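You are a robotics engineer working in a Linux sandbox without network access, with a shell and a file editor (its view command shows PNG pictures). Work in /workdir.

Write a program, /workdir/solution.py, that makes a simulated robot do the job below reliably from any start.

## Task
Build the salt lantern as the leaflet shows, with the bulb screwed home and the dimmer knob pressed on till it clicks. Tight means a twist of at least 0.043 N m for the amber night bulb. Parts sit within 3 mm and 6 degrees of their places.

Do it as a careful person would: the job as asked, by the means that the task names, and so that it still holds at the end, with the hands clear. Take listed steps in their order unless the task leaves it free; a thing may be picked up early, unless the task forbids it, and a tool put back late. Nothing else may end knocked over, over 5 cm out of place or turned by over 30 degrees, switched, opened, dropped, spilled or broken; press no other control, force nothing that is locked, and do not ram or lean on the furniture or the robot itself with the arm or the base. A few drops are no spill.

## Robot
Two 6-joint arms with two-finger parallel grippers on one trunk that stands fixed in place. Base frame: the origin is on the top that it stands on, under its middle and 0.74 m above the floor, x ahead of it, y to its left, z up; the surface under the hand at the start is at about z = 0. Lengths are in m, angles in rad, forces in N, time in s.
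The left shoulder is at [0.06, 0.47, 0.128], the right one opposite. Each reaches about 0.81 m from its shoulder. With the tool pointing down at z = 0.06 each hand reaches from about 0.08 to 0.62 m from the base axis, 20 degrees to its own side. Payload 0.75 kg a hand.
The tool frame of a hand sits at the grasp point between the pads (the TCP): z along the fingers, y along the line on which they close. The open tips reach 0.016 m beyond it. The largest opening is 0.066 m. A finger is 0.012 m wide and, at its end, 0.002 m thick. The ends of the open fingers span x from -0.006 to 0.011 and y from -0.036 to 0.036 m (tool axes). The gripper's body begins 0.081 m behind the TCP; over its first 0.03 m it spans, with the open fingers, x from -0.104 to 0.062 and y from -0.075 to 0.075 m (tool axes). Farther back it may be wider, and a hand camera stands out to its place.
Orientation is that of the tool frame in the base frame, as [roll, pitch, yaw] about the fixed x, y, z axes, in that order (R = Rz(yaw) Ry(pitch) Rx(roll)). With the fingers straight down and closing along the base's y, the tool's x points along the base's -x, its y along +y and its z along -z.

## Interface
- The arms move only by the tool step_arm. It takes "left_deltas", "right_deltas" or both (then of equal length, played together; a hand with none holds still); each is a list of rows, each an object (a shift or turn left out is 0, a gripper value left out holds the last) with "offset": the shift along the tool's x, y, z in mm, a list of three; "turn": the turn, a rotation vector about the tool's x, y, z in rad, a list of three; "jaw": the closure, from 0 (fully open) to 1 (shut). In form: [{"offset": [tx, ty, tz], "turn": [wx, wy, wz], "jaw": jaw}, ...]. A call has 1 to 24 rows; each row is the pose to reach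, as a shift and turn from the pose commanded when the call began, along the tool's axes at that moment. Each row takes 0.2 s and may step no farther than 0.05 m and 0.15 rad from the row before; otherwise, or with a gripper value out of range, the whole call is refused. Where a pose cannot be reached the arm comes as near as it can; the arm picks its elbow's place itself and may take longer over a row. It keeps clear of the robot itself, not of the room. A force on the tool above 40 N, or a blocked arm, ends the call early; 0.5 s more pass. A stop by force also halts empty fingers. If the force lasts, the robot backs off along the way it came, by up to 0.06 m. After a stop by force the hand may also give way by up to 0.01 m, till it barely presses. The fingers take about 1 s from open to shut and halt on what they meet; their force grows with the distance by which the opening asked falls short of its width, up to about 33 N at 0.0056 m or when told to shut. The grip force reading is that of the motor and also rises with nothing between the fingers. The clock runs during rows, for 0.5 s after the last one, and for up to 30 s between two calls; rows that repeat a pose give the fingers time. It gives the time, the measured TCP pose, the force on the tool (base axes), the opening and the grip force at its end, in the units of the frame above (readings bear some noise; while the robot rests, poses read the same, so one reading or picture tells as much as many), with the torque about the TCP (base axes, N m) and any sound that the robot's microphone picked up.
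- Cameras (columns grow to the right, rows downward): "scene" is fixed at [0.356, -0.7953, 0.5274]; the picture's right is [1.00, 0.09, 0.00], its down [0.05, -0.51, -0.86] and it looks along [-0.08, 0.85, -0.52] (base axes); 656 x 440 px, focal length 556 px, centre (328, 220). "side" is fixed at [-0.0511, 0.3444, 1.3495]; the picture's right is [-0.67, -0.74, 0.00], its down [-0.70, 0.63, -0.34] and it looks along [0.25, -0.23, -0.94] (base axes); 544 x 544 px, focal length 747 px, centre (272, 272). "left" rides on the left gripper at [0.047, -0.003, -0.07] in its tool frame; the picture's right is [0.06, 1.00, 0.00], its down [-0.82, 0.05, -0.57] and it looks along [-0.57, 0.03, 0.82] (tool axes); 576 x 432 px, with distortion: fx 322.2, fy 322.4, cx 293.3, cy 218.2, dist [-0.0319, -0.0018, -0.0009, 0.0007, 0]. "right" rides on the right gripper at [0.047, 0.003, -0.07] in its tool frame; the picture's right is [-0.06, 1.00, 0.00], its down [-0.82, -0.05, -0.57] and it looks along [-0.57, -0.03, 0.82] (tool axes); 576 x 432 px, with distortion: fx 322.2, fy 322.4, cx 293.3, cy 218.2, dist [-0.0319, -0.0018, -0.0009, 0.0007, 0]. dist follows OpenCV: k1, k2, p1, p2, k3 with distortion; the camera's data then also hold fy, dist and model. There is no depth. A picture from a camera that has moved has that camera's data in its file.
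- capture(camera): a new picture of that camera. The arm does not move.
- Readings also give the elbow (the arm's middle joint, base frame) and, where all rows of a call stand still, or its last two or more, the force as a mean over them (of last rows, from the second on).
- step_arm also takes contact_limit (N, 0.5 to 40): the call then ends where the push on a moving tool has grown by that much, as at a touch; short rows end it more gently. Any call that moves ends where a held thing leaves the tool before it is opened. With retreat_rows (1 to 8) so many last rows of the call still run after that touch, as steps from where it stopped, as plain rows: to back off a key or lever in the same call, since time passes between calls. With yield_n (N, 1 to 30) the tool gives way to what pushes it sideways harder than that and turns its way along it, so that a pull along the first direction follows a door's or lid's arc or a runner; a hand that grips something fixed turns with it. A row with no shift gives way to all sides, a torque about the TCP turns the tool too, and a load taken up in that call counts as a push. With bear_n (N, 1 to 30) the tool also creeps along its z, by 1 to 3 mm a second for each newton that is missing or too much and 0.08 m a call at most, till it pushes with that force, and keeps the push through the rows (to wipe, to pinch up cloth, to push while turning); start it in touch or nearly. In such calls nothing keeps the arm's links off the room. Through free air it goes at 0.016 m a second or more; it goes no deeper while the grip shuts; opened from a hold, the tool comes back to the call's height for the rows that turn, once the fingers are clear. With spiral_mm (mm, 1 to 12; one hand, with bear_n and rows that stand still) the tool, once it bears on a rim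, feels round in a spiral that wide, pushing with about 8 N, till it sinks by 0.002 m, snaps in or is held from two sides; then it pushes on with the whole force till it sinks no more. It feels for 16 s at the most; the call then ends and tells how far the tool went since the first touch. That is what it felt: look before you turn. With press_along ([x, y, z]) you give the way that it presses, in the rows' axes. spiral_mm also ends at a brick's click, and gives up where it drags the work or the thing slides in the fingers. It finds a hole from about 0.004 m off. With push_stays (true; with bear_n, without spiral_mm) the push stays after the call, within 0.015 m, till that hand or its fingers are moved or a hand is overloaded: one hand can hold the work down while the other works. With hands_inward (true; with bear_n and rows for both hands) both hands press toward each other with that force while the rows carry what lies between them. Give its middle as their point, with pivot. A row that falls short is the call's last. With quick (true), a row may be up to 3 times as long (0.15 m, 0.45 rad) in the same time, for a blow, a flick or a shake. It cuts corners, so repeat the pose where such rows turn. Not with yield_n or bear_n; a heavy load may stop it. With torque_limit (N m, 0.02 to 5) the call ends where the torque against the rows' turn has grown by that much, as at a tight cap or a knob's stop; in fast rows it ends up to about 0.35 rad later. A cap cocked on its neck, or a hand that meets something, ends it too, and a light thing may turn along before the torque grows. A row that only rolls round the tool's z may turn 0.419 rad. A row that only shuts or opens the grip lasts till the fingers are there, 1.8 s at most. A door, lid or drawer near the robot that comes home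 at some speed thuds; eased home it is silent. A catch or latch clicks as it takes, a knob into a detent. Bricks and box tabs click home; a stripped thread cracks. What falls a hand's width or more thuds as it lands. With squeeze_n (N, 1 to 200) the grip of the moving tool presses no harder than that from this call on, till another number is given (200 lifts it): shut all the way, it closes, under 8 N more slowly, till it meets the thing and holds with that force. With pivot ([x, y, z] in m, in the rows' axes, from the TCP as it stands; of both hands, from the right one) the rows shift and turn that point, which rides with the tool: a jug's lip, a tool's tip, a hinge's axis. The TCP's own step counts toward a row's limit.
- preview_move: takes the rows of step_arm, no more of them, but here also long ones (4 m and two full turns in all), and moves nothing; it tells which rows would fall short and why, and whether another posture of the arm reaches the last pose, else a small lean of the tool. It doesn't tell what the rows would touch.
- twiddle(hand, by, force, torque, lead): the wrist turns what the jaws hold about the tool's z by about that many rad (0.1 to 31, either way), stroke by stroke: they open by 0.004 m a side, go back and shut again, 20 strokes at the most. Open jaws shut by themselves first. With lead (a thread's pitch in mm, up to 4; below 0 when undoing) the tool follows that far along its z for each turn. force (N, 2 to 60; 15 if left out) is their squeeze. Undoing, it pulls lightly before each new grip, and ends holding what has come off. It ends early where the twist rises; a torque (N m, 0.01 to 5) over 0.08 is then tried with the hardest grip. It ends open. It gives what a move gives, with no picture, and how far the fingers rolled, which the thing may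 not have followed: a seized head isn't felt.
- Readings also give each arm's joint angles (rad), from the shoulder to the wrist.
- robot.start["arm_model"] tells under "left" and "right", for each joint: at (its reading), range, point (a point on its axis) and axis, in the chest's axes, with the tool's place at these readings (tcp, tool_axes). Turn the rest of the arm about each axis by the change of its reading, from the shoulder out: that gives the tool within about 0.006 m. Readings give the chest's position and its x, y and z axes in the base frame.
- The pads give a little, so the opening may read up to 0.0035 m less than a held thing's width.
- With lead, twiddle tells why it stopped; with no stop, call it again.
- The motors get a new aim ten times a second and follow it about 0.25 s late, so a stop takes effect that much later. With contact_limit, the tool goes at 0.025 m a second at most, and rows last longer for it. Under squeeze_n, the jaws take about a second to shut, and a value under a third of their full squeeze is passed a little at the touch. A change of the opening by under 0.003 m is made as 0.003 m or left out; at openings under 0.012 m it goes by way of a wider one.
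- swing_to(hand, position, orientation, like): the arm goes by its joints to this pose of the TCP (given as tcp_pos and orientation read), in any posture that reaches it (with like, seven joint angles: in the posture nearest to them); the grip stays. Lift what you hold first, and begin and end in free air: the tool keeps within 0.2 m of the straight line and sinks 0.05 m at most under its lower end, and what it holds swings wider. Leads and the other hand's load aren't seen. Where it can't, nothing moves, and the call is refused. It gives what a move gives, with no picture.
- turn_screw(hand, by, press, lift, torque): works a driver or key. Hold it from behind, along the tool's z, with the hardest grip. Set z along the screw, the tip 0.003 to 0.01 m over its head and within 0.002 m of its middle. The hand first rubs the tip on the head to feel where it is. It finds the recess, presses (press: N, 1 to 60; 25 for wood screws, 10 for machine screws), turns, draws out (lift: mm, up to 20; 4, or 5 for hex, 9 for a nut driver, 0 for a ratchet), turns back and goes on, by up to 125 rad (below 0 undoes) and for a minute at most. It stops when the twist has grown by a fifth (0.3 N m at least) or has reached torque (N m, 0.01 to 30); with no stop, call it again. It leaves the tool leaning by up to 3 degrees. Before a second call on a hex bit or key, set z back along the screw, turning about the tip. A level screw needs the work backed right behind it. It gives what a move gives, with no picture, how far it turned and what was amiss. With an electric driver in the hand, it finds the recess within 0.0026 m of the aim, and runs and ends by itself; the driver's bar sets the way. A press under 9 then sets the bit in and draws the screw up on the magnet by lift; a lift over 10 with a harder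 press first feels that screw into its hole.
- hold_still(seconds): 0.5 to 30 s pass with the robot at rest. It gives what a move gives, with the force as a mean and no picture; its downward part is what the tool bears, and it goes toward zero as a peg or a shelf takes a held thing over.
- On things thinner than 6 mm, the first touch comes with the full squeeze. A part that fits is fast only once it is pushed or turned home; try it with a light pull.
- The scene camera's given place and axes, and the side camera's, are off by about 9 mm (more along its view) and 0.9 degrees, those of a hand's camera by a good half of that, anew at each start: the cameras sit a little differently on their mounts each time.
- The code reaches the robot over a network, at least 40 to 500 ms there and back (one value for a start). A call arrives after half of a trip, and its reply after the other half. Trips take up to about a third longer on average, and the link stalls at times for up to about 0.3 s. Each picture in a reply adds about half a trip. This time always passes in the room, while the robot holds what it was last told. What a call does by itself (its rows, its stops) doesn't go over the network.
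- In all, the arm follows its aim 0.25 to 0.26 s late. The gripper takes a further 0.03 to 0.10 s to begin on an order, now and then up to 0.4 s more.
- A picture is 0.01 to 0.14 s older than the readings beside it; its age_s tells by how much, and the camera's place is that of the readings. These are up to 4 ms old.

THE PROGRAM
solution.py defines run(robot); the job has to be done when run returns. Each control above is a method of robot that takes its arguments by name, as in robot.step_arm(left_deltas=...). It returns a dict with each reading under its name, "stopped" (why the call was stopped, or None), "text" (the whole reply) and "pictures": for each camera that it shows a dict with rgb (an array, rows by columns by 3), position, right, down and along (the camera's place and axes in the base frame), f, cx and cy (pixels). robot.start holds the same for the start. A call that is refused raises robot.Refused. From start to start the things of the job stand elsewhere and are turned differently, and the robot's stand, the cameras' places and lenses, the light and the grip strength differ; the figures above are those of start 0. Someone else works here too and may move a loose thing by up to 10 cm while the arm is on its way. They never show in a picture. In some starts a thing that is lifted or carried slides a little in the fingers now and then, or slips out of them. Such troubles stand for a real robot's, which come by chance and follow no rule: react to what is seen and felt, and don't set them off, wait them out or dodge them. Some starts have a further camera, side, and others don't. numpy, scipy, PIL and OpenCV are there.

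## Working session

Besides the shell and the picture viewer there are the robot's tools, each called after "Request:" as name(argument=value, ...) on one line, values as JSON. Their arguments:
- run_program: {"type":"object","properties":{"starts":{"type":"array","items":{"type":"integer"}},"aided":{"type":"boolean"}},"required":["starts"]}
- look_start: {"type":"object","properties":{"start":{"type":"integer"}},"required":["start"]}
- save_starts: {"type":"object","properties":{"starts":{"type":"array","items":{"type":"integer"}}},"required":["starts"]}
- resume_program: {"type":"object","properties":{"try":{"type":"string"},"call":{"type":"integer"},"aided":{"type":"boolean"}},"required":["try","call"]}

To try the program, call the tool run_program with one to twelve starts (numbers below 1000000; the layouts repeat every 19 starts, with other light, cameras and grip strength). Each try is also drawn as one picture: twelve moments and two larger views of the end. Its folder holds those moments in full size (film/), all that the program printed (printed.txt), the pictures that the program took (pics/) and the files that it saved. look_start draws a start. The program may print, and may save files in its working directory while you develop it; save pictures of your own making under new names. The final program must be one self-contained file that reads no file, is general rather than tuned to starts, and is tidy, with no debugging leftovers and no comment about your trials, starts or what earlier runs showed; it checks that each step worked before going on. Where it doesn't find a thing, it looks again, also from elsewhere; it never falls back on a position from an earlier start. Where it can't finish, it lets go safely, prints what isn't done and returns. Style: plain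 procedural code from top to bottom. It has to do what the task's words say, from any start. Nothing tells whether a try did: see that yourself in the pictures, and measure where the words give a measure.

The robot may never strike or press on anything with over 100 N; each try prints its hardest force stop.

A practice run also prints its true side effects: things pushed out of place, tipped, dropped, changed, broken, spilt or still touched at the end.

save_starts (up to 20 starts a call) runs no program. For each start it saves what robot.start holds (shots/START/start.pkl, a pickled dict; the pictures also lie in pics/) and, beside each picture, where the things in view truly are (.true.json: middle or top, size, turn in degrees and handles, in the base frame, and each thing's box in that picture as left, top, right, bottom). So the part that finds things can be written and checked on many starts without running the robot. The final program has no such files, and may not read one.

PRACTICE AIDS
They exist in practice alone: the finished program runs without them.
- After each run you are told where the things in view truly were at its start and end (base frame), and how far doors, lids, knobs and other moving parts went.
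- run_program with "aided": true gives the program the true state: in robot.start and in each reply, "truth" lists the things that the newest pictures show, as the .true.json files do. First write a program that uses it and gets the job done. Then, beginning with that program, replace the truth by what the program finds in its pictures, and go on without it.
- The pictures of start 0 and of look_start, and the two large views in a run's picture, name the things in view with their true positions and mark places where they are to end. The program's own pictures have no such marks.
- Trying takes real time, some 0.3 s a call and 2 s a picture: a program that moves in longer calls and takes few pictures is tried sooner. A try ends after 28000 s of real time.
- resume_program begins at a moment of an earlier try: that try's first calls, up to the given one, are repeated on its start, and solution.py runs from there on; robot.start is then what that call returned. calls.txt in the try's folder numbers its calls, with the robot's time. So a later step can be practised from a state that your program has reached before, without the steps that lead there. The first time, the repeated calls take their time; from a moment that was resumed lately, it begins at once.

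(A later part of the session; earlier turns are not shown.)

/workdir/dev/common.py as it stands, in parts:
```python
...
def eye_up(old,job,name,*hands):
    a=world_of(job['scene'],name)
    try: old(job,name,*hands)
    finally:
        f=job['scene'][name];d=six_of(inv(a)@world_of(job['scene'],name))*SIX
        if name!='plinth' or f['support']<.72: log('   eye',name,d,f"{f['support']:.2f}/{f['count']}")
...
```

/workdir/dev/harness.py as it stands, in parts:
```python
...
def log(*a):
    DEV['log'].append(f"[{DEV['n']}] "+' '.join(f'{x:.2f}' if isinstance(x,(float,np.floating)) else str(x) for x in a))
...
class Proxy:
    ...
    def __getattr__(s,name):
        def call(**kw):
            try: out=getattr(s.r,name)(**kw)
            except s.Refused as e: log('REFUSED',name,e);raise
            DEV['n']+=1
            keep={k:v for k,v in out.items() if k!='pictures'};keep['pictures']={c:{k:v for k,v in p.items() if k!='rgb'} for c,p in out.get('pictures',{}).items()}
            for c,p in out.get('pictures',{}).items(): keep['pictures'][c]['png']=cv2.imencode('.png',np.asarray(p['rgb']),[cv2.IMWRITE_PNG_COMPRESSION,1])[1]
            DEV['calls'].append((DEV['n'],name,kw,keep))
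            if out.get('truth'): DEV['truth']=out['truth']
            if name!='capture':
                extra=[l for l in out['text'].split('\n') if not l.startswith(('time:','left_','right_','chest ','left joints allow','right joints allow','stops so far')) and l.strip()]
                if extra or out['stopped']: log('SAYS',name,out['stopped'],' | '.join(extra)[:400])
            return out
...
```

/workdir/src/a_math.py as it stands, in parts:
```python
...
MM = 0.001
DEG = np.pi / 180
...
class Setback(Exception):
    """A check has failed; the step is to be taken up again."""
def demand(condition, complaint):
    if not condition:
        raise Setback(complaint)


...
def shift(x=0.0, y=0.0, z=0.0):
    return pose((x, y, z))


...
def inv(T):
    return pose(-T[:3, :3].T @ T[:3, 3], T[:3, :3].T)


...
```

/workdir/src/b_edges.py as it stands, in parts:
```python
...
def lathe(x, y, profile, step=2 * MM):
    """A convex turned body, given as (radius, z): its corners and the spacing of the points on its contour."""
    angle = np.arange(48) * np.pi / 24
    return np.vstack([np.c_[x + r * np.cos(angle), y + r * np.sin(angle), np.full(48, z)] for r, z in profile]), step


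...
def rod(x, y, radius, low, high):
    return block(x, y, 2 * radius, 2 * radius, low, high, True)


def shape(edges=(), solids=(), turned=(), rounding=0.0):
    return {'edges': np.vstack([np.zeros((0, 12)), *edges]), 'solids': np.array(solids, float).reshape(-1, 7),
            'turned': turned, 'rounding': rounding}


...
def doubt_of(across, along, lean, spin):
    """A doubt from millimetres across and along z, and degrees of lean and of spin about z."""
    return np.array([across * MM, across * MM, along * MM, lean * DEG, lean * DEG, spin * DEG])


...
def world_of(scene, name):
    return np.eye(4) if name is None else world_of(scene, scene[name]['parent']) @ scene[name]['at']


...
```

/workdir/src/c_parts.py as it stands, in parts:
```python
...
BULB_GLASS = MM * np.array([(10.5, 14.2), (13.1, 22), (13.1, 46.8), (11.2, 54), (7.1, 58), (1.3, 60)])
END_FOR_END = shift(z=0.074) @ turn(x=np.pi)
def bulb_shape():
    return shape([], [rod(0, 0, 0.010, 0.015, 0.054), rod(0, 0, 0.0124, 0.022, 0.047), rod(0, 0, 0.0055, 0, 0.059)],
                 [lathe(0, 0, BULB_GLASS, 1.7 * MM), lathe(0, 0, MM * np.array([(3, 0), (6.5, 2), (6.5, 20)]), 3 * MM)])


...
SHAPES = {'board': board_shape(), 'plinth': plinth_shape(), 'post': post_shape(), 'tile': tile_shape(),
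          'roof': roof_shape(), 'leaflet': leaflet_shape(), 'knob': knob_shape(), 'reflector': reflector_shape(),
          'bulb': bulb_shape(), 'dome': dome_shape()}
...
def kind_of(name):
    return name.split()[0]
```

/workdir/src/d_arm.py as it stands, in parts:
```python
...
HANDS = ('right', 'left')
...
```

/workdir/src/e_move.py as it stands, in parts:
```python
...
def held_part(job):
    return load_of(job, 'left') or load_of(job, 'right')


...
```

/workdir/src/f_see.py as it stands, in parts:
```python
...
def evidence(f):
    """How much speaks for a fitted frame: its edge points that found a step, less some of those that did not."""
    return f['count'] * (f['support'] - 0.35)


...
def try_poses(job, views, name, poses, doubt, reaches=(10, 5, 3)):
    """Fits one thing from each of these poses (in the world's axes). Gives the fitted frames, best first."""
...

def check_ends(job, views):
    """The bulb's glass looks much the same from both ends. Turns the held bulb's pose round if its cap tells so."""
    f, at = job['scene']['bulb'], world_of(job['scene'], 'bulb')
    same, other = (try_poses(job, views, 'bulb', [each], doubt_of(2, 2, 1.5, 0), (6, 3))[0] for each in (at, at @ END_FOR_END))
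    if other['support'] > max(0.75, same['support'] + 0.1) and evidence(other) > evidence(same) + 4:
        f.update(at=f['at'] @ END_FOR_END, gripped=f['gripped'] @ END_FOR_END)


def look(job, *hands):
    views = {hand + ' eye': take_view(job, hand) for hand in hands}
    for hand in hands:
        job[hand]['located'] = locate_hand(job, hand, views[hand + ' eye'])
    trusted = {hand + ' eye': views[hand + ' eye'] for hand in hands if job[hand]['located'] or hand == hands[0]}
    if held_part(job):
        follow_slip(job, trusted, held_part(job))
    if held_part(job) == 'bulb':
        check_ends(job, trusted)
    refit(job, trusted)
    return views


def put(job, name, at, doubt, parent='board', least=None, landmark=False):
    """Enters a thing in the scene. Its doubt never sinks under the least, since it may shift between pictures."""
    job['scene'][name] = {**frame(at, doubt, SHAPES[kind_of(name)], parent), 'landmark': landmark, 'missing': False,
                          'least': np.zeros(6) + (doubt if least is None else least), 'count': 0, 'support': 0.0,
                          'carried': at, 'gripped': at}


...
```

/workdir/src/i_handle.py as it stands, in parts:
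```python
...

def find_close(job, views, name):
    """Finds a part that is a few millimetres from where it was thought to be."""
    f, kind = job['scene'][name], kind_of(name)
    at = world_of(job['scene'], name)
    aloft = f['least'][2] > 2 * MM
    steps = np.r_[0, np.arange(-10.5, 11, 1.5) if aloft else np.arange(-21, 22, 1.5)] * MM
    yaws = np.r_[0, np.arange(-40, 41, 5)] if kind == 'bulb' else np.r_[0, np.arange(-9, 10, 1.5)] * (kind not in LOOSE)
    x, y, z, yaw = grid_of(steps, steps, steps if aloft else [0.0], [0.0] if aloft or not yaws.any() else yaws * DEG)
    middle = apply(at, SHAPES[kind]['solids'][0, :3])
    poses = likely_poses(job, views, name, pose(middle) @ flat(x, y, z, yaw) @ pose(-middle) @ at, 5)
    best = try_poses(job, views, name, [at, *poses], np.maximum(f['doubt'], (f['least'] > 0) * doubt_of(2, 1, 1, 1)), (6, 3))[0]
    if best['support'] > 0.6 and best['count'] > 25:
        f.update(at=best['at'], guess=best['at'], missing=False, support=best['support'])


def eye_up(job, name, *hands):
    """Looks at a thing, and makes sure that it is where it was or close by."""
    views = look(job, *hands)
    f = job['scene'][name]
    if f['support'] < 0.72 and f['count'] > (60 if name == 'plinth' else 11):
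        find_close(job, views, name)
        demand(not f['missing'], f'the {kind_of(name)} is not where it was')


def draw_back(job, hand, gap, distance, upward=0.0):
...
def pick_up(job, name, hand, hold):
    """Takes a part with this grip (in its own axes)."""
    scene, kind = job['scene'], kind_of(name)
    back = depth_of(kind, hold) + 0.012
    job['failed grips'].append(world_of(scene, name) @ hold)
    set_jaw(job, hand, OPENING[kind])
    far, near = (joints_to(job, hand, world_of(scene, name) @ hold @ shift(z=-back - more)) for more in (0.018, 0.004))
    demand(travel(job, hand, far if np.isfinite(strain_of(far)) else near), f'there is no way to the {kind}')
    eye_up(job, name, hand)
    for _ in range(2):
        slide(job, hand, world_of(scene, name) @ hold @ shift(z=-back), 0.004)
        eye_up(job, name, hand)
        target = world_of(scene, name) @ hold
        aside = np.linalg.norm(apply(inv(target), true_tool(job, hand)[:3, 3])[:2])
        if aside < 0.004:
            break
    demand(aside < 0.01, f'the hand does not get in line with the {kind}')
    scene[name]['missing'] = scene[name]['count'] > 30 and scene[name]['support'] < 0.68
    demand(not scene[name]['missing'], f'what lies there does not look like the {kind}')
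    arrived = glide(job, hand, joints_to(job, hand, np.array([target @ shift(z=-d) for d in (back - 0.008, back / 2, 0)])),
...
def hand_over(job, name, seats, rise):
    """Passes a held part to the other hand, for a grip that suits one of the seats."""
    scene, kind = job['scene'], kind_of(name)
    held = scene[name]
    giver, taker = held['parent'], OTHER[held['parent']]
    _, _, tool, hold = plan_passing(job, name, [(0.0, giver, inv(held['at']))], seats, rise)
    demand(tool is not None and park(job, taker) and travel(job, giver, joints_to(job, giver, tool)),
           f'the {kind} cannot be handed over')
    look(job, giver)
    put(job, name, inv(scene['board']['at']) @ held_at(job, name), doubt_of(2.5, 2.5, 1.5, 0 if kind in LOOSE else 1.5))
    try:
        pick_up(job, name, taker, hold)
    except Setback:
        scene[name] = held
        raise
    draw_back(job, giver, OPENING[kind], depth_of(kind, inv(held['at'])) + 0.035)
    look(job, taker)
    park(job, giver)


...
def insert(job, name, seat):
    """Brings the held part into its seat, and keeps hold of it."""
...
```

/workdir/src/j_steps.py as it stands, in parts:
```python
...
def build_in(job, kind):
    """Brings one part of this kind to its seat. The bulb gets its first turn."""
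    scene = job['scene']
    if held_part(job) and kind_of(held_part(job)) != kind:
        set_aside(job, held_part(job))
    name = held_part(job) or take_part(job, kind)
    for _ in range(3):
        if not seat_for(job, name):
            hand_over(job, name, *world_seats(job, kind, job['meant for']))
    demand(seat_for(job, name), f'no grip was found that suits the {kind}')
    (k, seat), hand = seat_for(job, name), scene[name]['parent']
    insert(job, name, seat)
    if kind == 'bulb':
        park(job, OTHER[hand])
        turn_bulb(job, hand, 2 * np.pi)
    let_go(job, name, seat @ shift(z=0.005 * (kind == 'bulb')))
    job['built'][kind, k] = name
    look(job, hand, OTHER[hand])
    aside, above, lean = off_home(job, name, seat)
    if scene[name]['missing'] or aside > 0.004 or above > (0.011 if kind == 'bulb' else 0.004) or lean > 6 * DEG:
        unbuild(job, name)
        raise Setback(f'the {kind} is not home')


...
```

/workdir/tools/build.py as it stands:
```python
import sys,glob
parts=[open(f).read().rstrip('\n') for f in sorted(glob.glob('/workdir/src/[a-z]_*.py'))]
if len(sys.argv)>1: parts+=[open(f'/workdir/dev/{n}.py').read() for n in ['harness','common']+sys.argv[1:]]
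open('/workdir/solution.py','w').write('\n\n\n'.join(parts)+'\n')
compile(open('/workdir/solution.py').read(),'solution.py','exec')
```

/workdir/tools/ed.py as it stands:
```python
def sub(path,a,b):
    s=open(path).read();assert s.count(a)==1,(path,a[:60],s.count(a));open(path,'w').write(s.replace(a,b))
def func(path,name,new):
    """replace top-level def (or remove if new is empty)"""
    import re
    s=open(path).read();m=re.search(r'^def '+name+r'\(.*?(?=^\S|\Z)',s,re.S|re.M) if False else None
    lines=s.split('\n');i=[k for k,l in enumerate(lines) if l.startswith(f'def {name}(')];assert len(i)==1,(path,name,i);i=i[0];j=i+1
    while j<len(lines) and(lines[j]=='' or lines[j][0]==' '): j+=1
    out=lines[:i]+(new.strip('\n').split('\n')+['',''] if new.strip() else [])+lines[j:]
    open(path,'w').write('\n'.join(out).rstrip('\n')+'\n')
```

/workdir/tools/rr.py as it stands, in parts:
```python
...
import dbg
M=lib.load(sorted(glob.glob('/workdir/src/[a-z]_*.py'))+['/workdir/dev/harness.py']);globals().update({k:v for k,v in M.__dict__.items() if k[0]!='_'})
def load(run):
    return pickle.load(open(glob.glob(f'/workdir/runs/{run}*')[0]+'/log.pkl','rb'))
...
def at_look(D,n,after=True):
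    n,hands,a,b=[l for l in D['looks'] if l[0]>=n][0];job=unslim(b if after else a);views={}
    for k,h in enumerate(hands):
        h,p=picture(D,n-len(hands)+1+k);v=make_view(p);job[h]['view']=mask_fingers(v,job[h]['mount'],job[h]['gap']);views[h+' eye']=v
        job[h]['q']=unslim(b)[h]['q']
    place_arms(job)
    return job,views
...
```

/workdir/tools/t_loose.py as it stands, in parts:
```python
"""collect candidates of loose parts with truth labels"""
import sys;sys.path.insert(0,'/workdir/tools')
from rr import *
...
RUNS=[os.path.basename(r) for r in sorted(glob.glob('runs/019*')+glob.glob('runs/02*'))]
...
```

```bash
cd /workdir && cat > /tmp/t3.py <<'E'
import sys;sys.path.insert(0,'/workdir/tools')
from t_loose import *
M=sys.modules['rr'].M
def model(step):
    return shape([],[rod(0,0,0.010,0.015,0.054),rod(0,0,0.0124,0.022,0.047),rod(0,0,0.0055,0,0.059)],
                 [lathe(0,0,BULB_GLASS,1.7*MM),lathe(0,0,MM*np.array([(3,0),(6.5,2),(6.5,20)]),step*MM)])
ims=[];cases=[]
for run in RUNS:
    D=load(run);L=[int(l[1:l.index(']')]) for l in open(f'runs/{run}/log.txt') if ' eye bulb' in l]
    for n,hands,a,b in D['looks']:
        f=pickle.loads(b)['scene'].get('bulb')
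        if f and (f['parent'] in HANDS or(n in L and f['parent']=='board')) and not f['missing'] and f['count']>20: cases.append((run,n,f['parent'],*at_look(D,n)))
for step in(3,1.5):
  SHAPES['bulb']=model(step);R=[]
  for run,n,par,job,views in cases:
    at=world_of(job['scene'],'bulb')
    s,o=(try_poses(job,views,'bulb',[e@shift(z=z) for z in(0,-.003,.003)],doubt_of(2,3,2,0),(10,6,3))[0] for e in(at,at@END_FOR_END))
    R.append((round(evidence(o)-evidence(s)),round(o['support']-s['support'],2),round(o['support'],2),run[9:],n,par[0]))
  R.sort(reverse=True);print(len(R),R[:12]);print([r for r in R if r[3]=='29' and r[4]<152])
E
python3 /tmp/t3.py
```

```text
169 [(15, 0.24, 0.92, '29', 116, 'b'), (13, 0.23, 0.92, '29', 127, 'r'), (10, 0.12, 0.87, '29', 150, 'l'), (9, 0.15, 0.9, '29', 118, 'b'), (8, 0.1, 0.9, '29', 132, 'b'), (7, 0.12, 0.8, '29', 147, 'l'), (4, 0.08, 0.73, '29', 123, 'r'), (4, -0.0, 0.87, '29', 130, 'b'), (3, 0.09, 0.82, '29', 138, 'l'), (1, -0.03, 0.62, '29', 171, 'b'), (1, -0.11, 0.84, '39', 186, 'b'), (0, -0.03, 0.82, '7', 163, 'l')]
[(15, 0.24, 0.92, '29', 116, 'b'), (13, 0.23, 0.92, '29', 127, 'r'), (10, 0.12, 0.87, '29', 150, 'l'), (9, 0.15, 0.9, '29', 118, 'b'), (8, 0.1, 0.9, '29', 132, 'b'), (7, 0.12, 0.8, '29', 147, 'l'), (4, 0.08, 0.73, '29', 123, 'r'), (4, -0.0, 0.87, '29', 130, 'b'), (3, 0.09, 0.82, '29', 138, 'l')]
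169 [(19, 0.25, 0.86, '29', 116, 'b'), (17, 0.26, 0.85, '29', 127, 'r'), (17, 0.22, 0.89, '29', 118, 'b'), (14, 0.12, 0.92, '29', 132, 'b'), (13, 0.1, 0.86, '29', 150, 'l'), (12, 0.03, 0.89, '29', 130, 'b'), (10, 0.15, 0.78, '29', 147, 'l'), (7, 0.12, 0.7, '29', 123, 'r'), (5, -0.08, 0.86, '40', 134, 'b'), (4, 0.08, 0.81, '29', 138, 'l'), (3, -0.16, 0.79, '39', 186, 'b'), (2, -0.15, 0.78, '39', 188, 'b')]
[(19, 0.25, 0.86, '29', 116, 'b'), (17, 0.26, 0.85, '29', 127, 'r'), (17, 0.22, 0.89, '29', 118, 'b'), (14, 0.12, 0.92, '29', 132, 'b'), (13, 0.1, 0.86, '29', 150, 'l'), (12, 0.03, 0.89, '29', 130, 'b'), (10, 0.15, 0.78, '29', 147, 'l'), (7, 0.12, 0.7, '29', 123, 'r'), (4, 0.08, 0.81, '29', 138, 'l')]
```

```bash
cd /workdir && python3 - <<'E'
import sys;sys.path.insert(0,'tools')
from ed import *
sub('src/c_parts.py',"(6.5, 2), (6.5, 20)]), 3 * MM)","(6.5, 2), (6.5, 20)]), 2.2 * MM)")
func('src/f_see.py','check_ends','''
def check_ends(job, views):
    """The bulb's glass looks much the same from both ends. If its cap tells otherwise, its pose is turned round."""
    f, at = job['scene']['bulb'], world_of(job['scene'], 'bulb')
    same, other = (try_poses(job, views, 'bulb', [each @ shift(z=z * MM) for z in (0, -3, 3)], doubt_of(2, 3, 2, 0), (10, 6, 3))[0]
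                   for each in (at, at @ END_FOR_END))
    if other['support'] > max(0.75, same['support'] + 0.08) and evidence(other) > evidence(same) + 6:
        f.update({key: other['at'] for key in ('at', 'guess', 'gripped', 'carried')}, missing=False)
        raise Setback('the bulb is the other way round')
''')
sub('src/f_see.py','''    if held_part(job) == 'bulb':
        check_ends(job, trusted)
''','')
sub('src/i_handle.py','''        demand(not f['missing'], f'the {kind_of(name)} is not where it was')
''','''        demand(not f['missing'], f'the {kind_of(name)} is not where it was')
    return views
''')
sub('src/i_handle.py','''f'there is no way to the {kind}')
    eye_up(job, name, hand)
''','''f'there is no way to the {kind}')
    views = eye_up(job, name, hand)
    if kind == 'bulb' and not is_aloft(scene[name]):
        check_ends(job, views)
''')
sub('src/i_handle.py','''def find_close(job, views, name):''','''def is_aloft(f):
    """Whether a part is being handed over."""
    return f['least'][2] > 2 * MM


def find_close(job, views, name):''')
sub('src/i_handle.py',"    aloft = f['least'][2] > 2 * MM\n","    aloft = is_aloft(f)\n")
sub('src/i_handle.py','''    look(job, giver)
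    put(job, name, inv(''','''    views = look(job, giver)
    if kind == 'bulb':
        check_ends(job, views)
    put(job, name, inv(''')
# dev harness
sub('dev/common.py','''    try: old(job,name,*hands)
    finally:
        f=job['scene'][name];d=''','''    try: return old(job,name,*hands)
    finally:
        f=job['scene'][name];d=''')
sub('dev/harness.py',"'right joints allow','stops so far'))","'right joints allow','stops so far','head pan'))")
E
sed -n 1,5p dev/full.py; grep -h "head pan" runs/022_start36/log.txt | head -2 | cut -c1-250; grep -n "def check_load" -A6 src/e_move.py | head -3; python3 tools/build.py full && python3 tools/lint.py | grep -v "^unused [a-z_]* [a-z]*$"
```

```text
[1] SAYS swing_to None head pan, tilt: [0.068, 0.843]
[2] SAYS step_arm None head pan, tilt: [0.068, 0.843]
56:def check_load(job, hand):
57-    name = load_of(job, hand)
58-    if name and job[hand]['gap'] < job['scene'][name]['width'] - 0.007:
unused obstacles T
undefined set()
unused globals {'sys', 'copy', 'go_on', 'os', 'resume'}
long lines [1697, 2144, 2218, 2292, 2493, 2568, 2569, 2573, 2586, 2621, 2654] lines 2675
```

```bash
cd /workdir && python3 - <<'E'
import glob,re,collections,numpy as np
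S=collections.defaultdict(list)
for d in sorted(glob.glob('runs/02*')):
    for l in open(d+'/log.txt'):
        w=l.split()
        if len(w)>3 and w[1]=='BUILT': S[w[2]].append((float(w[-1].split('/')[0]),w[-1],d[-2:]))
for k,v in S.items(): print(k,len(v),[f'{x[1]} {x[2]}' for x in sorted(v)[:6]],'min count',min(int(x[1].split('/')[1]) for x in v))
E
grep -H "left the tool\|slipped\|swung" runs/0[12]*/log.txt | cut -c6-150 | grep -v SAYS | head -20
```

```text
knob 15 ['0.76/105 t9', '0.80/134 t7', '0.84/112 32', '0.85/115 31', '0.86/115 40', '0.87/134 39'] min count 105
reflector 15 ['0.88/194 t7', '0.89/205 t9', '0.90/191 40', '0.91/202 37', '0.91/204 35', '0.92/208 33'] min count 166
bulb 12 ['0.93/58 29', '0.95/57 t8', '0.96/55 32', '0.96/56 38', '0.96/56 40', '0.96/56 t9'] min count 54
post 48 ['0.83/198 32', '0.85/268 40', '0.86/245 37', '0.87/227 38', '0.87/258 t6', '0.88/217 35'] min count 54
tile 48 ['0.50/105 39', '0.66/115 29', '0.88/103 40', '0.88/140 32', '0.89/142 38', '0.90/146 33'] min count 101
roof 12 ['0.91/352 39', '0.93/299 t6', '0.93/320 38', '0.95/273 40', '0.95/302 35', '0.95/333 37'] min count 273
dome 12 ['0.53/163 33', '0.77/107 t7', '0.89/132 t9', '0.91/133 t8', '0.94/131 38', '0.94/132 t6'] min count 78
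019_start3/log.txt:[88] SETBACK knob the knob has swung in the fingers
022_start30/log.txt:[137] SETBACK knob the knob slipped out of the fingers
022_start35/log.txt:[481] SETBACK roof the roof slipped out of the fingers
022_start39/log.txt:[92] SETBACK reflector the reflector slipped out of the fingers
```

```bash
cd /workdir && python3 - <<'E'
import sys;sys.path.insert(0,'tools')
from ed import *
sub('src/j_steps.py',"""    if scene[name]['missing'] or aside > 0.004 or above > (0.011 if kind == 'bulb' else 0.004) or lean > 6 * DEG:
""","""    unseen = scene[name]['missing'] or (kind == 'dome' and scene[name]['support'] < 0.7)
    if unseen or aside > 0.004 or above > (0.011 if kind == 'bulb' else 0.004) or lean > 6 * DEG:
""")
E
python3 tools/build.py full
```

```text
(no output)
```

Request:
run_program(starts=[29,30,31,33,34,35,36,41,42,43], aided=true)

```text
start 29: the program ran to its end; ended at 2460 s after 917 calls; force stops 0; side effects: none; picture: runs/023_start29/film.png
truly, at the start (base frame, m): lantern plinth middle [0.289, 0.003, 0.034], turned -90.0 degrees; brass reflector middle [0.195, -0.248, 0.012], turned 176.0 degrees; grooved post middle [0.323, -0.147, 0.069], turned -90.0 degrees; grooved post middle [0.323, -0.217, 0.069], turned -90.0 degrees; grooved post middle [0.393, -0.146, 0.069], turned -90.0 degrees; grooved post middle [0.393, -0.216, 0.069], turned -90.0 degrees; salt tile middle [0.23, 0.178, 0.056], turned -90.0 degrees; salt tile middle [0.28, 0.178, 0.056], turned -90.0 degrees; salt tile middle [0.33, 0.178, 0.056], turned -90.0 degrees; salt tile middle [0.38, 0.179, 0.056], turned -90.0 degrees; lantern roof middle [0.284, 0.338, 0.026], turned -90.0 degrees; salt dome middle [0.207, -0.366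, 0.027], turned 171.0 degrees; amber night bulb middle [0.103, -0.128, 0.013], turned 47.0 degrees; brass dimmer knob middle [0.389, -0.265, 0.014], turned -15.0 degrees; project board middle [0.307, 0.003, 0.011], turned -90.0 degrees; lantern leaflet middle [0.567, -0.007, 0.133], turned -90.0 degrees
truly, at the end (base frame, m): lantern plinth middle [0.292, 0.005, 0.034], turned -88.0 degrees; brass reflector middle [0.309, 0.007, 0.042], turned -100.0 degrees; grooved post middle [0.254, 0.058, 0.085], turned 92.0 degrees; grooved post middle [0.258, -0.05, 0.085], turned -177.0 degrees; grooved post middle [0.361, 0.062, 0.085], turned 2.0 degrees; grooved post middle [0.365, -0.046, 0.085], turned -88.0 degrees; salt tile middle [0.231, 0.176, 0.056], turned -90.0 degrees; salt tile middle [0.281, 0.177, 0.056], turned -90.0 degrees; salt tile middle [0.095, 0.246, 0.05], turned -120.0 degrees; salt tile middle [0.381, 0.178, 0.056], turned -90.0 degrees; lantern roof middle [0.285, 0.337, 0.026], turned -90.0 degrees; salt dome middle [0.208, -0.367, 0.027], turned 171.0 degrees; amber night bulb middle [0.31, 0.006, 0.078], turned 54.0 degrees; brass dimmer knob middle [0.214, 0.003, 0.044], turned -102.0 degrees
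Setback: the bulb is not screwed home.
Setback: the tile has swung in the fingers.
Setback: the tile does not go in.
Setback: the tile has swung in the fingers.
Setback: the tile does not go in.
Setback: the tile has swung in the fingers.
Setback: the tile has swung in the fingers.
Setback: the tile has swung in the fingers.
Setback: the tile does not go in.
Setback: the tile has swung in the fingers.
Not done: tile, tile, tile, tile, roof, dome.

start 30: the program ran to its end; ended at 1370 s after 530 calls; force stops 0; side effects: none; picture: runs/023_start30/film.png
truly, at the start (base frame, m): lantern plinth middle [0.288, 0.0, 0.034], turned -90.0 degrees; brass reflector middle [0.042, -0.22, 0.006], turned -109.0 degrees; grooved post middle [0.321, -0.15, 0.069], turned -90.0 degrees; grooved post middle [0.321, -0.22, 0.069], turned -90.0 degrees; grooved post middle [0.391, -0.15, 0.069], turned -90.0 degrees; grooved post middle [0.391, -0.22, 0.069], turned -90.0 degrees; salt tile middle [0.231, 0.175, 0.056], turned -90.0 degrees; salt tile middle [0.281, 0.175, 0.056], turned -90.0 degrees; salt tile middle [0.331, 0.175, 0.056], turned -90.0 degrees; salt tile middle [0.381, 0.175, 0.056], turned -90.0 degrees; lantern roof middle [0.286, 0.335, 0.026], turned -90.0 degrees; salt dome middle [0.159, -0.355, 0.026], turned 132.0 degrees; amber night bulb middle [0.139, 0.091, 0.013], turned -155.0 degrees; brass dimmer knob middle [0.41, -0.381, 0.014], turned -52.0 degrees; project board middle [0.306, 0.0, 0.011], turned -90.0 degrees; lantern leaflet middle [0.564, -0.024, 0.133], turned -91.0 degrees
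truly, at the end (base frame, m): lantern plinth middle [0.288, -0.004, 0.034], turned -92.0 degrees; brass reflector middle [0.306, -0.006, 0.042], turned 155.0 degrees; grooved post middle [0.358, -0.06, 0.085], turned -92.0 degrees; grooved post middle [0.25, -0.058, 0.085], turned 178.0 degrees; grooved post middle [0.362, 0.047, 0.085], turned -1.0 degrees; grooved post middle [0.254, 0.051, 0.085], turned 88.0 degrees; salt tile middle [0.304, -0.061, 0.086], turned 179.0 degrees; salt tile middle [0.362, -0.007, 0.086], turned -92.0 degrees; salt tile middle [0.25, -0.004, 0.086], turned 88.0 degrees; salt tile middle [0.307, 0.051, 0.086], turned -2.0 degrees; lantern roof middle [0.306, -0.005, 0.144], turned 88.0 degrees; salt dome middle [0.305, -0.004, 0.163], turned -100.0 degrees; amber night bulb middle [0.306, -0.005, 0.078], turned -146.0 degrees; brass dimmer knob middle [0.21, -0.002, 0.044], turned -142.0 degrees
Setback: the knob is out of reach.
Setback: the knob is out of reach.
Setback: the knob is out of reach.
Setback: the knob is out of reach.
Setback: the knob is out of reach.
Setback: the knob is out of reach.
Setback: the bulb is not screwed home.
The lantern is built.

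start 31: the program ran to its end; ended at 1304 s after 532 calls; force stops 0; side effects: none; picture: runs/023_start31/film.png
truly, at the start (base frame, m): lantern plinth middle [0.328, 0.048, 0.034], turned -90.0 degrees; brass reflector middle [0.184, -0.252, 0.009], turned 30.0 degrees; grooved post middle [0.36, -0.102, 0.069], turned -90.0 degrees; grooved post middle [0.36, -0.172, 0.069], turned -90.0 degrees; grooved post middle [0.43, -0.103, 0.069], turned -90.0 degrees; grooved post middle [0.43, -0.173, 0.069], turned -90.0 degrees; salt tile middle [0.271, 0.223, 0.056], turned -90.0 degrees; salt tile middle [0.321, 0.223, 0.056], turned -90.0 degrees; salt tile middle [0.371, 0.223, 0.056], turned -90.0 degrees; salt tile middle [0.421, 0.222, 0.056], turned -90.0 degrees; lantern roof middle [0.327, 0.383, 0.026], turned -90.0 degrees; salt dome middle [0.275, -0.272, 0.027], turned -90.0 degrees; amber night bulb middle [0.566, -0.211, 0.013], turned -156.0 degrees; brass dimmer knob middle [0.471, -0.186, 0.014], turned -80.0 degrees; project board middle [0.346, 0.048, 0.011], turned -90.0 degrees; lantern leaflet middle [0.606, 0.045, 0.133], turned -88.0 degrees
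truly, at the end (base frame, m): lantern plinth middle [0.328, 0.048, 0.034], turned -90.0 degrees; brass reflector middle [0.346, 0.047, 0.042], turned -76.0 degrees; grooved post middle [0.401, 0.102, 0.085], turned 0.0 degrees; grooved post middle [0.4, -0.006, 0.085], turned -90.0 degrees; grooved post middle [0.292, -0.006, 0.085], turned 180.0 degrees; grooved post middle [0.292, 0.102, 0.085], turned 90.0 degrees; salt tile middle [0.347, -0.008, 0.086], turned -1.0 degrees; salt tile middle [0.402, 0.048, 0.086], turned -90.0 degrees; salt tile middle [0.347, 0.104, 0.086], turned -1.0 degrees; salt tile middle [0.29, 0.048, 0.086], turned 90.0 degrees; lantern roof middle [0.346, 0.049, 0.144], turned 90.0 degrees; salt dome middle [0.345, 0.047, 0.163], turned 60.0 degrees; amber night bulb middle [0.346, 0.048, 0.078], turned 85.0 degrees; brass dimmer knob middle [0.25, 0.048, 0.044], turned -168.0 degrees; pillow mist middle [0.136, -0.77, 0.046], turned -90.0 degrees; tray middle [0.306, -0.8, 0.018], turned -90.0 degrees
The lantern is built.

start 33: the program ran to its end; ended at 1244 s after 512 calls; force stops 0; side effects: none; picture: runs/023_start33/film.png
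truly, at the start (base frame, m): lantern plinth middle [0.328, 0.056, 0.034], turned -89.0 degrees; brass reflector middle [0.226, -0.187, 0.012], turned 37.0 degrees; grooved post middle [0.363, -0.093, 0.069], turned -89.0 degrees; grooved post middle [0.364, -0.163, 0.069], turned -89.0 degrees; grooved post middle [0.433, -0.092, 0.069], turned -89.0 degrees; grooved post middle [0.434, -0.162, 0.069], turned -89.0 degrees; salt tile middle [0.268, 0.231, 0.056], turned -89.0 degrees; salt tile middle [0.318, 0.231, 0.056], turned -89.0 degrees; salt tile middle [0.368, 0.232, 0.056], turned -89.0 degrees; salt tile middle [0.418, 0.233, 0.056], turned -89.0 degrees; lantern roof middle [0.321, 0.391, 0.026], turned -89.0 degrees; salt dome middle [0.221, -0.302, 0.027], turned 141.0 degrees; amber night bulb middle [0.304, -0.352, 0.019], turned 36.0 degrees; brass dimmer knob middle [0.386, -0.334, 0.014], turned 146.0 degrees; project board middle [0.346, 0.057, 0.011], turned -89.0 degrees; lantern leaflet middle [0.617, 0.043, 0.133], turned -89.0 degrees
truly, at the end (base frame, m): lantern plinth middle [0.328, 0.058, 0.034], turned -89.0 degrees; brass reflector middle [0.346, 0.059, 0.042], turned 157.0 degrees; grooved post middle [0.399, 0.113, 0.085], turned 1.0 degrees; grooved post middle [0.29, 0.111, 0.085], turned 91.0 degrees; grooved post middle [0.401, 0.005, 0.085], turned -89.0 degrees; grooved post middle [0.293, 0.003, 0.085], turned -178.0 degrees; salt tile middle [0.346, 0.002, 0.086], turned 1.0 degrees; salt tile middle [0.345, 0.114, 0.086], turned 1.0 degrees; salt tile middle [0.289, 0.058, 0.086], turned 91.0 degrees; salt tile middle [0.403, 0.059, 0.086], turned 91.0 degrees; lantern roof middle [0.346, 0.059, 0.144], turned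 -179.0 degrees; salt dome middle [0.345, 0.058, 0.163], turned -82.0 degrees; amber night bulb middle [0.346, 0.058, 0.078], turned 159.0 degrees; brass dimmer knob middle [0.25, 0.056, 0.044], turned 57.0 degrees; tray middle [0.306, -0.8, 0.018], turned -90.0 degrees
The lantern is built.

start 34: the program ran to its end; ended at 1190 s after 501 calls; force stops 0; side effects: none; picture: runs/023_start34/film.png
truly, at the start (base frame, m): lantern plinth middle [0.269, -0.002, 0.034], turned 10.0 degrees; brass reflector middle [0.184, -0.202, 0.012], turned -109.0 degrees; grooved post middle [0.321, -0.15, 0.069], turned -90.0 degrees; grooved post middle [0.321, -0.22, 0.069], turned -90.0 degrees; grooved post middle [0.391, -0.15, 0.069], turned -90.0 degrees; grooved post middle [0.391, -0.22, 0.069], turned -90.0 degrees; salt tile middle [0.231, 0.175, 0.056], turned -90.0 degrees; salt tile middle [0.281, 0.175, 0.056], turned -90.0 degrees; salt tile middle [0.331, 0.175, 0.056], turned -90.0 degrees; salt tile middle [0.381, 0.175, 0.056], turned -90.0 degrees; lantern roof middle [0.286, 0.335, 0.026], turned -90.0 degrees; salt dome middle [0.236, -0.32, 0.027], turned -90.0 degrees; amber night bulb middle [0.292, -0.312, 0.019], turned 95.0 degrees; brass dimmer knob middle [0.214, -0.406, 0.014], turned -12.0 degrees; project board middle [0.306, 0.0, 0.011], turned -90.0 degrees; lantern leaflet middle [0.567, 0.001, 0.133], turned -89.0 degrees
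truly, at the end (base frame, m): lantern plinth middle [0.269, -0.001, 0.034], turned 10.0 degrees; brass reflector middle [0.265, 0.016, 0.042], turned -98.0 degrees; grooved post middle [0.203, 0.061, 0.085], turned 100.0 degrees; grooved post middle [0.329, -0.027, 0.085], turned -80.0 degrees; grooved post middle [0.31, 0.08, 0.085], turned 10.0 degrees; grooved post middle [0.221, -0.045, 0.085], turned -170.0 degrees; salt tile middle [0.257, 0.072, 0.086], turned 9.0 degrees; salt tile middle [0.21, 0.008, 0.086], turned -81.0 degrees; salt tile middle [0.275, -0.038, 0.086], turned 9.0 degrees; salt tile middle [0.321, 0.027, 0.086], turned -80.0 degrees; lantern roof middle [0.265, 0.017, 0.144], turned 10.0 degrees; salt dome middle [0.267, 0.017, 0.163], turned 133.0 degrees; amber night bulb middle [0.266, 0.017, 0.078], turned 173.0 degrees; brass dimmer knob middle [0.282, -0.078, 0.044], turned 109.0 degrees
The lantern is built.

start 35: the program ran to its end; ended at 1410 s after 536 calls; force stops 0; side effects: none; picture: runs/023_start35/film.png
truly, at the start (base frame, m): lantern plinth middle [0.262, -0.042, 0.034], turned -96.0 degrees; brass reflector middle [0.144, -0.286, 0.009], turned -52.0 degrees; grooved post middle [0.321, -0.2, 0.069], turned -90.0 degrees; grooved post middle [0.321, -0.27, 0.069], turned -90.0 degrees; grooved post middle [0.391, -0.2, 0.069], turned -90.0 degrees; grooved post middle [0.391, -0.27, 0.069], turned -90.0 degrees; salt tile middle [0.231, 0.125, 0.056], turned -90.0 degrees; salt tile middle [0.281, 0.125, 0.056], turned -90.0 degrees; salt tile middle [0.331, 0.125, 0.056], turned -90.0 degrees; salt tile middle [0.381, 0.125, 0.056], turned -90.0 degrees; lantern roof middle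 [0.286, 0.285, 0.026], turned -90.0 degrees; salt dome middle [0.182, -0.376, 0.027], turned 120.0 degrees; amber night bulb middle [0.434, -0.29, 0.019], turned 149.0 degrees; brass dimmer knob middle [0.261, -0.33, 0.014], turned 23.0 degrees; project board middle [0.306, -0.05, 0.011], turned -90.0 degrees; lantern leaflet middle [0.564, -0.124, 0.133], turned -89.0 degrees
truly, at the end (base frame, m): lantern plinth middle [0.262, -0.043, 0.034], turned -96.0 degrees; brass reflector middle [0.279, -0.045, 0.042], turned -148.0 degrees; grooved post middle [0.328, -0.104, 0.085], turned -96.0 degrees; grooved post middle [0.339, 0.004, 0.085], turned -6.0 degrees; grooved post middle [0.221, -0.093, 0.085], turned 174.0 degrees; grooved post middle [0.232, 0.015, 0.085], turned 84.0 degrees; salt tile middle [0.274, -0.1, 0.086], turned 175.0 degrees; salt tile middle [0.335, -0.051, 0.086], turned -96.0 degrees; salt tile middle [0.286, 0.011, 0.086], turned 173.0 degrees; salt tile middle [0.225, -0.039, 0.086], turned -96.0 degrees; lantern roof middle [0.28, -0.045, 0.144], turned 84.0 degrees; salt dome middle [0.28, -0.044, 0.163], turned 26.0 degrees; amber night bulb middle [0.28, -0.044, 0.078], turned 44.0 degrees; brass dimmer knob middle [0.184, -0.035, 0.044], turned -57.0 degrees; lantern leaflet middle [0.564, -0.124, 0.133], turned -89.0 degrees
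Setback: the tile slipped out of the fingers.
The lantern is built.

start 36: the program ran to its end; ended at 443 s after 183 calls; force stops 0; side effects: none; picture: runs/023_start36/film.png
truly, at the start (base frame, m): lantern plinth middle [0.338, -0.05, 0.034], turned -90.0 degrees; brass reflector middle [0.214, -0.293, 0.012], turned 136.0 degrees; grooved post middle [0.371, -0.2, 0.069], turned -90.0 degrees; grooved post middle [0.371, -0.27, 0.069], turned -90.0 degrees; grooved post middle [0.441, -0.2, 0.069], turned -90.0 degrees; grooved post middle [0.441, -0.27, 0.069], turned -90.0 degrees; salt tile middle [0.281, 0.125, 0.056], turned -90.0 degrees; salt tile middle [0.331, 0.125, 0.056], turned -90.0 degrees; salt tile middle [0.381, 0.125, 0.056], turned -90.0 degrees; salt tile middle [0.431, 0.125, 0.056], turned -90.0 degrees; lantern roof middle [0.336, 0.285, 0.026], turned -90.0 degrees; salt dome middle [0.257, -0.424, 0.027], turned 95.0 degrees; amber night bulb middle [0.202, -0.168, 0.013], turned -87.0 degrees; brass dimmer knob middle [0.448, -0.382, 0.014], turned -115.0 degrees; project board middle [0.356, -0.05, 0.011], turned -90.0 degrees; lantern leaflet middle [0.617, -0.079, 0.133], turned -91.0 degrees
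truly, at the end (base frame, m): lantern plinth middle [0.338, -0.05, 0.034], turned -90.0 degrees; brass reflector middle [0.356, -0.05, 0.042], turned 46.0 degrees; grooved post middle [0.371, -0.2, 0.069], turned -90.0 degrees; grooved post middle [0.371, -0.27, 0.069], turned -90.0 degrees; grooved post middle [0.441, -0.2, 0.069], turned -90.0 degrees; grooved post middle [0.441, -0.27, 0.069], turned -90.0 degrees; salt tile middle [0.281, 0.125, 0.056], turned -90.0 degrees; salt tile middle [0.331, 0.125, 0.056], turned -90.0 degrees; salt tile middle [0.381, 0.125, 0.056], turned -90.0 degrees; salt tile middle [0.431, 0.125, 0.056], turned -90.0 degrees; lantern roof middle [0.336, 0.285, 0.026], turned -90.0 degrees; salt dome middle [0.257, -0.424, 0.027], turned 95.0 degrees; amber night bulb middle [0.356, -0.05, 0.084], turned 91.0 degrees; brass dimmer knob middle [0.26, -0.05, 0.044], turned 153.0 degrees
Setback: the bulb is out of reach.
Setback: the bulb is out of reach.
Setback: the bulb is out of reach.
Setback: the bulb is out of reach.
Setback: the bulb is out of reach.
Setback: the bulb is out of reach.
Setback: the bulb is out of reach.
Setback: the bulb is out of reach.
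Setback: the bulb is out of reach.
Not done: tightening the bulb, post, post, post, post, tile, tile, tile, tile, roof, dome.

start 41: the program ran to its end; ended at 1190 s after 498 calls; force stops 0; side effects: none; picture: runs/023_start41/film.png
truly, at the start (base frame, m): lantern plinth middle [0.325, 0.108, 0.034], turned -100.0 degrees; brass reflector middle [0.241, -0.134, 0.012], turned 18.0 degrees; grooved post middle [0.373, -0.054, 0.069], turned -90.0 degrees; grooved post middle [0.373, -0.124, 0.069], turned -90.0 degrees; grooved post middle [0.443, -0.054, 0.069], turned -90.0 degrees; grooved post middle [0.443, -0.124, 0.069], turned -90.0 degrees; salt tile middle [0.283, 0.271, 0.056], turned -90.0 degrees; salt tile middle [0.333, 0.271, 0.056], turned -90.0 degrees; salt tile middle [0.383, 0.271, 0.056], turned -90.0 degrees; salt tile middle [0.433, 0.271, 0.056], turned -90.0 degrees; lantern roof middle [0.339, 0.431, 0.026], turned -90.0 degrees; salt dome middle [0.239, -0.249, 0.027], turned -99.0 degrees; amber night bulb middle [0.383, -0.314, 0.019], turned 155.0 degrees; brass dimmer knob middle [0.204, -0.02, 0.008], turned -113.0 degrees; project board middle [0.358, 0.096, 0.011], turned -90.0 degrees; lantern leaflet middle [0.611, 0.1, 0.133], turned -90.0 degrees
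truly, at the end (base frame, m): lantern plinth middle [0.326, 0.108, 0.034], turned -100.0 degrees; brass reflector middle [0.343, 0.105, 0.042], turned -83.0 degrees; grooved post middle [0.406, 0.149, 0.085], turned -10.0 degrees; grooved post middle [0.28, 0.061, 0.085], turned 170.0 degrees; grooved post middle [0.299, 0.167, 0.085], turned 80.0 degrees; grooved post middle [0.387, 0.043, 0.085], turned -100.0 degrees; salt tile middle [0.333, 0.05, 0.086], turned 170.0 degrees; salt tile middle [0.353, 0.16, 0.086], turned -9.0 degrees; salt tile middle [0.288, 0.115, 0.086], turned 80.0 degrees; salt tile middle [0.399, 0.095, 0.086], turned -100.0 degrees; lantern roof middle [0.344, 0.105, 0.144], turned 170.0 degrees; salt dome middle [0.343, 0.105, 0.163], turned 100.0 degrees; brass dimmer knob middle [0.249, 0.122, 0.044], turned 148.0 degrees; tray middle [0.306, -0.75, 0.018], turned -90.0 degrees; pillow mist middle [0.136, -0.72, 0.046], turned -90.0 degrees; project board middle [0.358, 0.096, 0.011], turned -90.0 degrees
The lantern is built.

start 42: the program ran to its end; ended at 1245 s after 524 calls; force stops 0; side effects: none; picture: runs/023_start42/film.png
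truly, at the start (base frame, m): lantern plinth middle [0.261, 0.007, 0.034], turned -174.0 degrees; brass reflector middle [0.082, -0.208, 0.006], turned 4.0 degrees; grooved post middle [0.321, -0.15, 0.069], turned -90.0 degrees; grooved post middle [0.321, -0.22, 0.069], turned -90.0 degrees; grooved post middle [0.391, -0.15, 0.069], turned -90.0 degrees; grooved post middle [0.391, -0.22, 0.069], turned -90.0 degrees; salt tile middle [0.231, 0.175, 0.056], turned -90.0 degrees; salt tile middle [0.281, 0.175, 0.056], turned -90.0 degrees; salt tile middle [0.331, 0.175, 0.056], turned -90.0 degrees; salt tile middle [0.381, 0.175, 0.056], turned -90.0 degrees; lantern roof middle [0.286, 0.335, 0.026], turned -90.0 degrees; salt dome middle [0.184, -0.365, 0.027], turned 120.0 degrees; amber night bulb middle [0.119, -0.193, 0.013], turned 11.0 degrees; brass dimmer knob middle [0.413, -0.284, 0.014], turned -40.0 degrees; project board middle [0.306, 0.0, 0.011], turned -90.0 degrees; lantern leaflet middle [0.567, 0.03, 0.133], turned -89.0 degrees
truly, at the end (base frame, m): lantern plinth middle [0.261, 0.006, 0.034], turned -174.0 degrees; brass reflector middle [0.263, -0.013, 0.042], turned -169.0 degrees; grooved post middle [0.311, 0.048, 0.085], turned 6.0 degrees; grooved post middle [0.203, 0.037, 0.085], turned 96.0 degrees; grooved post middle [0.215, -0.072, 0.085], turned -174.0 degrees; grooved post middle [0.323, -0.06, 0.085], turned -84.0 degrees; salt tile middle [0.268, -0.068, 0.086], turned -174.0 degrees; salt tile middle [0.207, -0.017, 0.086], turned 96.0 degrees; salt tile middle [0.257, 0.044, 0.086], turned 6.0 degrees; salt tile middle [0.319, -0.007, 0.086], turned -84.0 degrees; lantern roof middle [0.263, -0.012, 0.144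], turned 96.0 degrees; salt dome middle [0.263, -0.011, 0.163], turned -7.0 degrees; amber night bulb middle [0.263, -0.012, 0.078], turned -137.0 degrees
The lantern is built.

start 43: the program ran to its end; ended at 1379 s after 519 calls; force stops 0; side effects: none; picture: runs/023_start43/film.png
truly, at the start (base frame, m): lantern plinth middle [0.315, -0.011, 0.034], turned 96.0 degrees; brass reflector middle [0.134, -0.241, 0.009], turned 23.0 degrees; grooved post middle [0.311, -0.141, 0.069], turned -91.0 degrees; grooved post middle [0.31, -0.211, 0.069], turned -91.0 degrees; grooved post middle [0.381, -0.142, 0.069], turned -91.0 degrees; grooved post middle [0.38, -0.212, 0.069], turned -91.0 degrees; salt tile middle [0.226, 0.185, 0.056], turned -91.0 degrees; salt tile middle [0.276, 0.184, 0.056], turned -91.0 degrees; salt tile middle [0.326, 0.184, 0.056], turned -91.0 degrees; salt tile middle [0.376, 0.183, 0.056], turned -91.0 degrees; lantern roof middle [0.283, 0.344, 0.026], turned -91.0 degrees; salt dome middle [0.193, -0.357, 0.027], turned -139.0 degrees; amber night bulb middle [0.314, -0.299, 0.019], turned -86.0 degrees; brass dimmer knob middle [0.342, -0.363, 0.014], turned -178.0 degrees; project board middle [0.298, 0.009, 0.011], turned -91.0 degrees; lantern leaflet middle [0.566, 0.035, 0.133], turned -90.0 degrees
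truly, at the end (base frame, m): lantern plinth middle [0.312, -0.008, 0.034], turned 94.0 degrees; brass reflector middle [0.294, -0.008, 0.042], turned 118.0 degrees; grooved post middle [0.352, -0.059, 0.085], turned -86.0 degrees; grooved post middle [0.236, 0.041, 0.085], turned 94.0 degrees; grooved post middle [0.344, 0.049, 0.085], turned 4.0 degrees; grooved post middle [0.244, -0.066, 0.085], turned -176.0 degrees; salt tile middle [0.35, -0.005, 0.086], turned -86.0 degrees; salt tile middle [0.298, -0.064, 0.086], turned -176.0 degrees; salt tile middle [0.289, 0.047, 0.086], turned 4.0 degrees; salt tile middle [0.239, -0.013, 0.086], turned -85.0 degrees; lantern roof middle [0.295, -0.009, 0.144], turned 4.0 degrees; salt dome middle [0.294, -0.008, 0.163], turned 1.0 degrees; amber night bulb middle [0.294, -0.009, 0.078], turned 138.0 degrees; brass dimmer knob middle [0.39, -0.002, 0.044], turned -68.0 degrees
Setback: the bulb is not screwed home.
The lantern is built.
```

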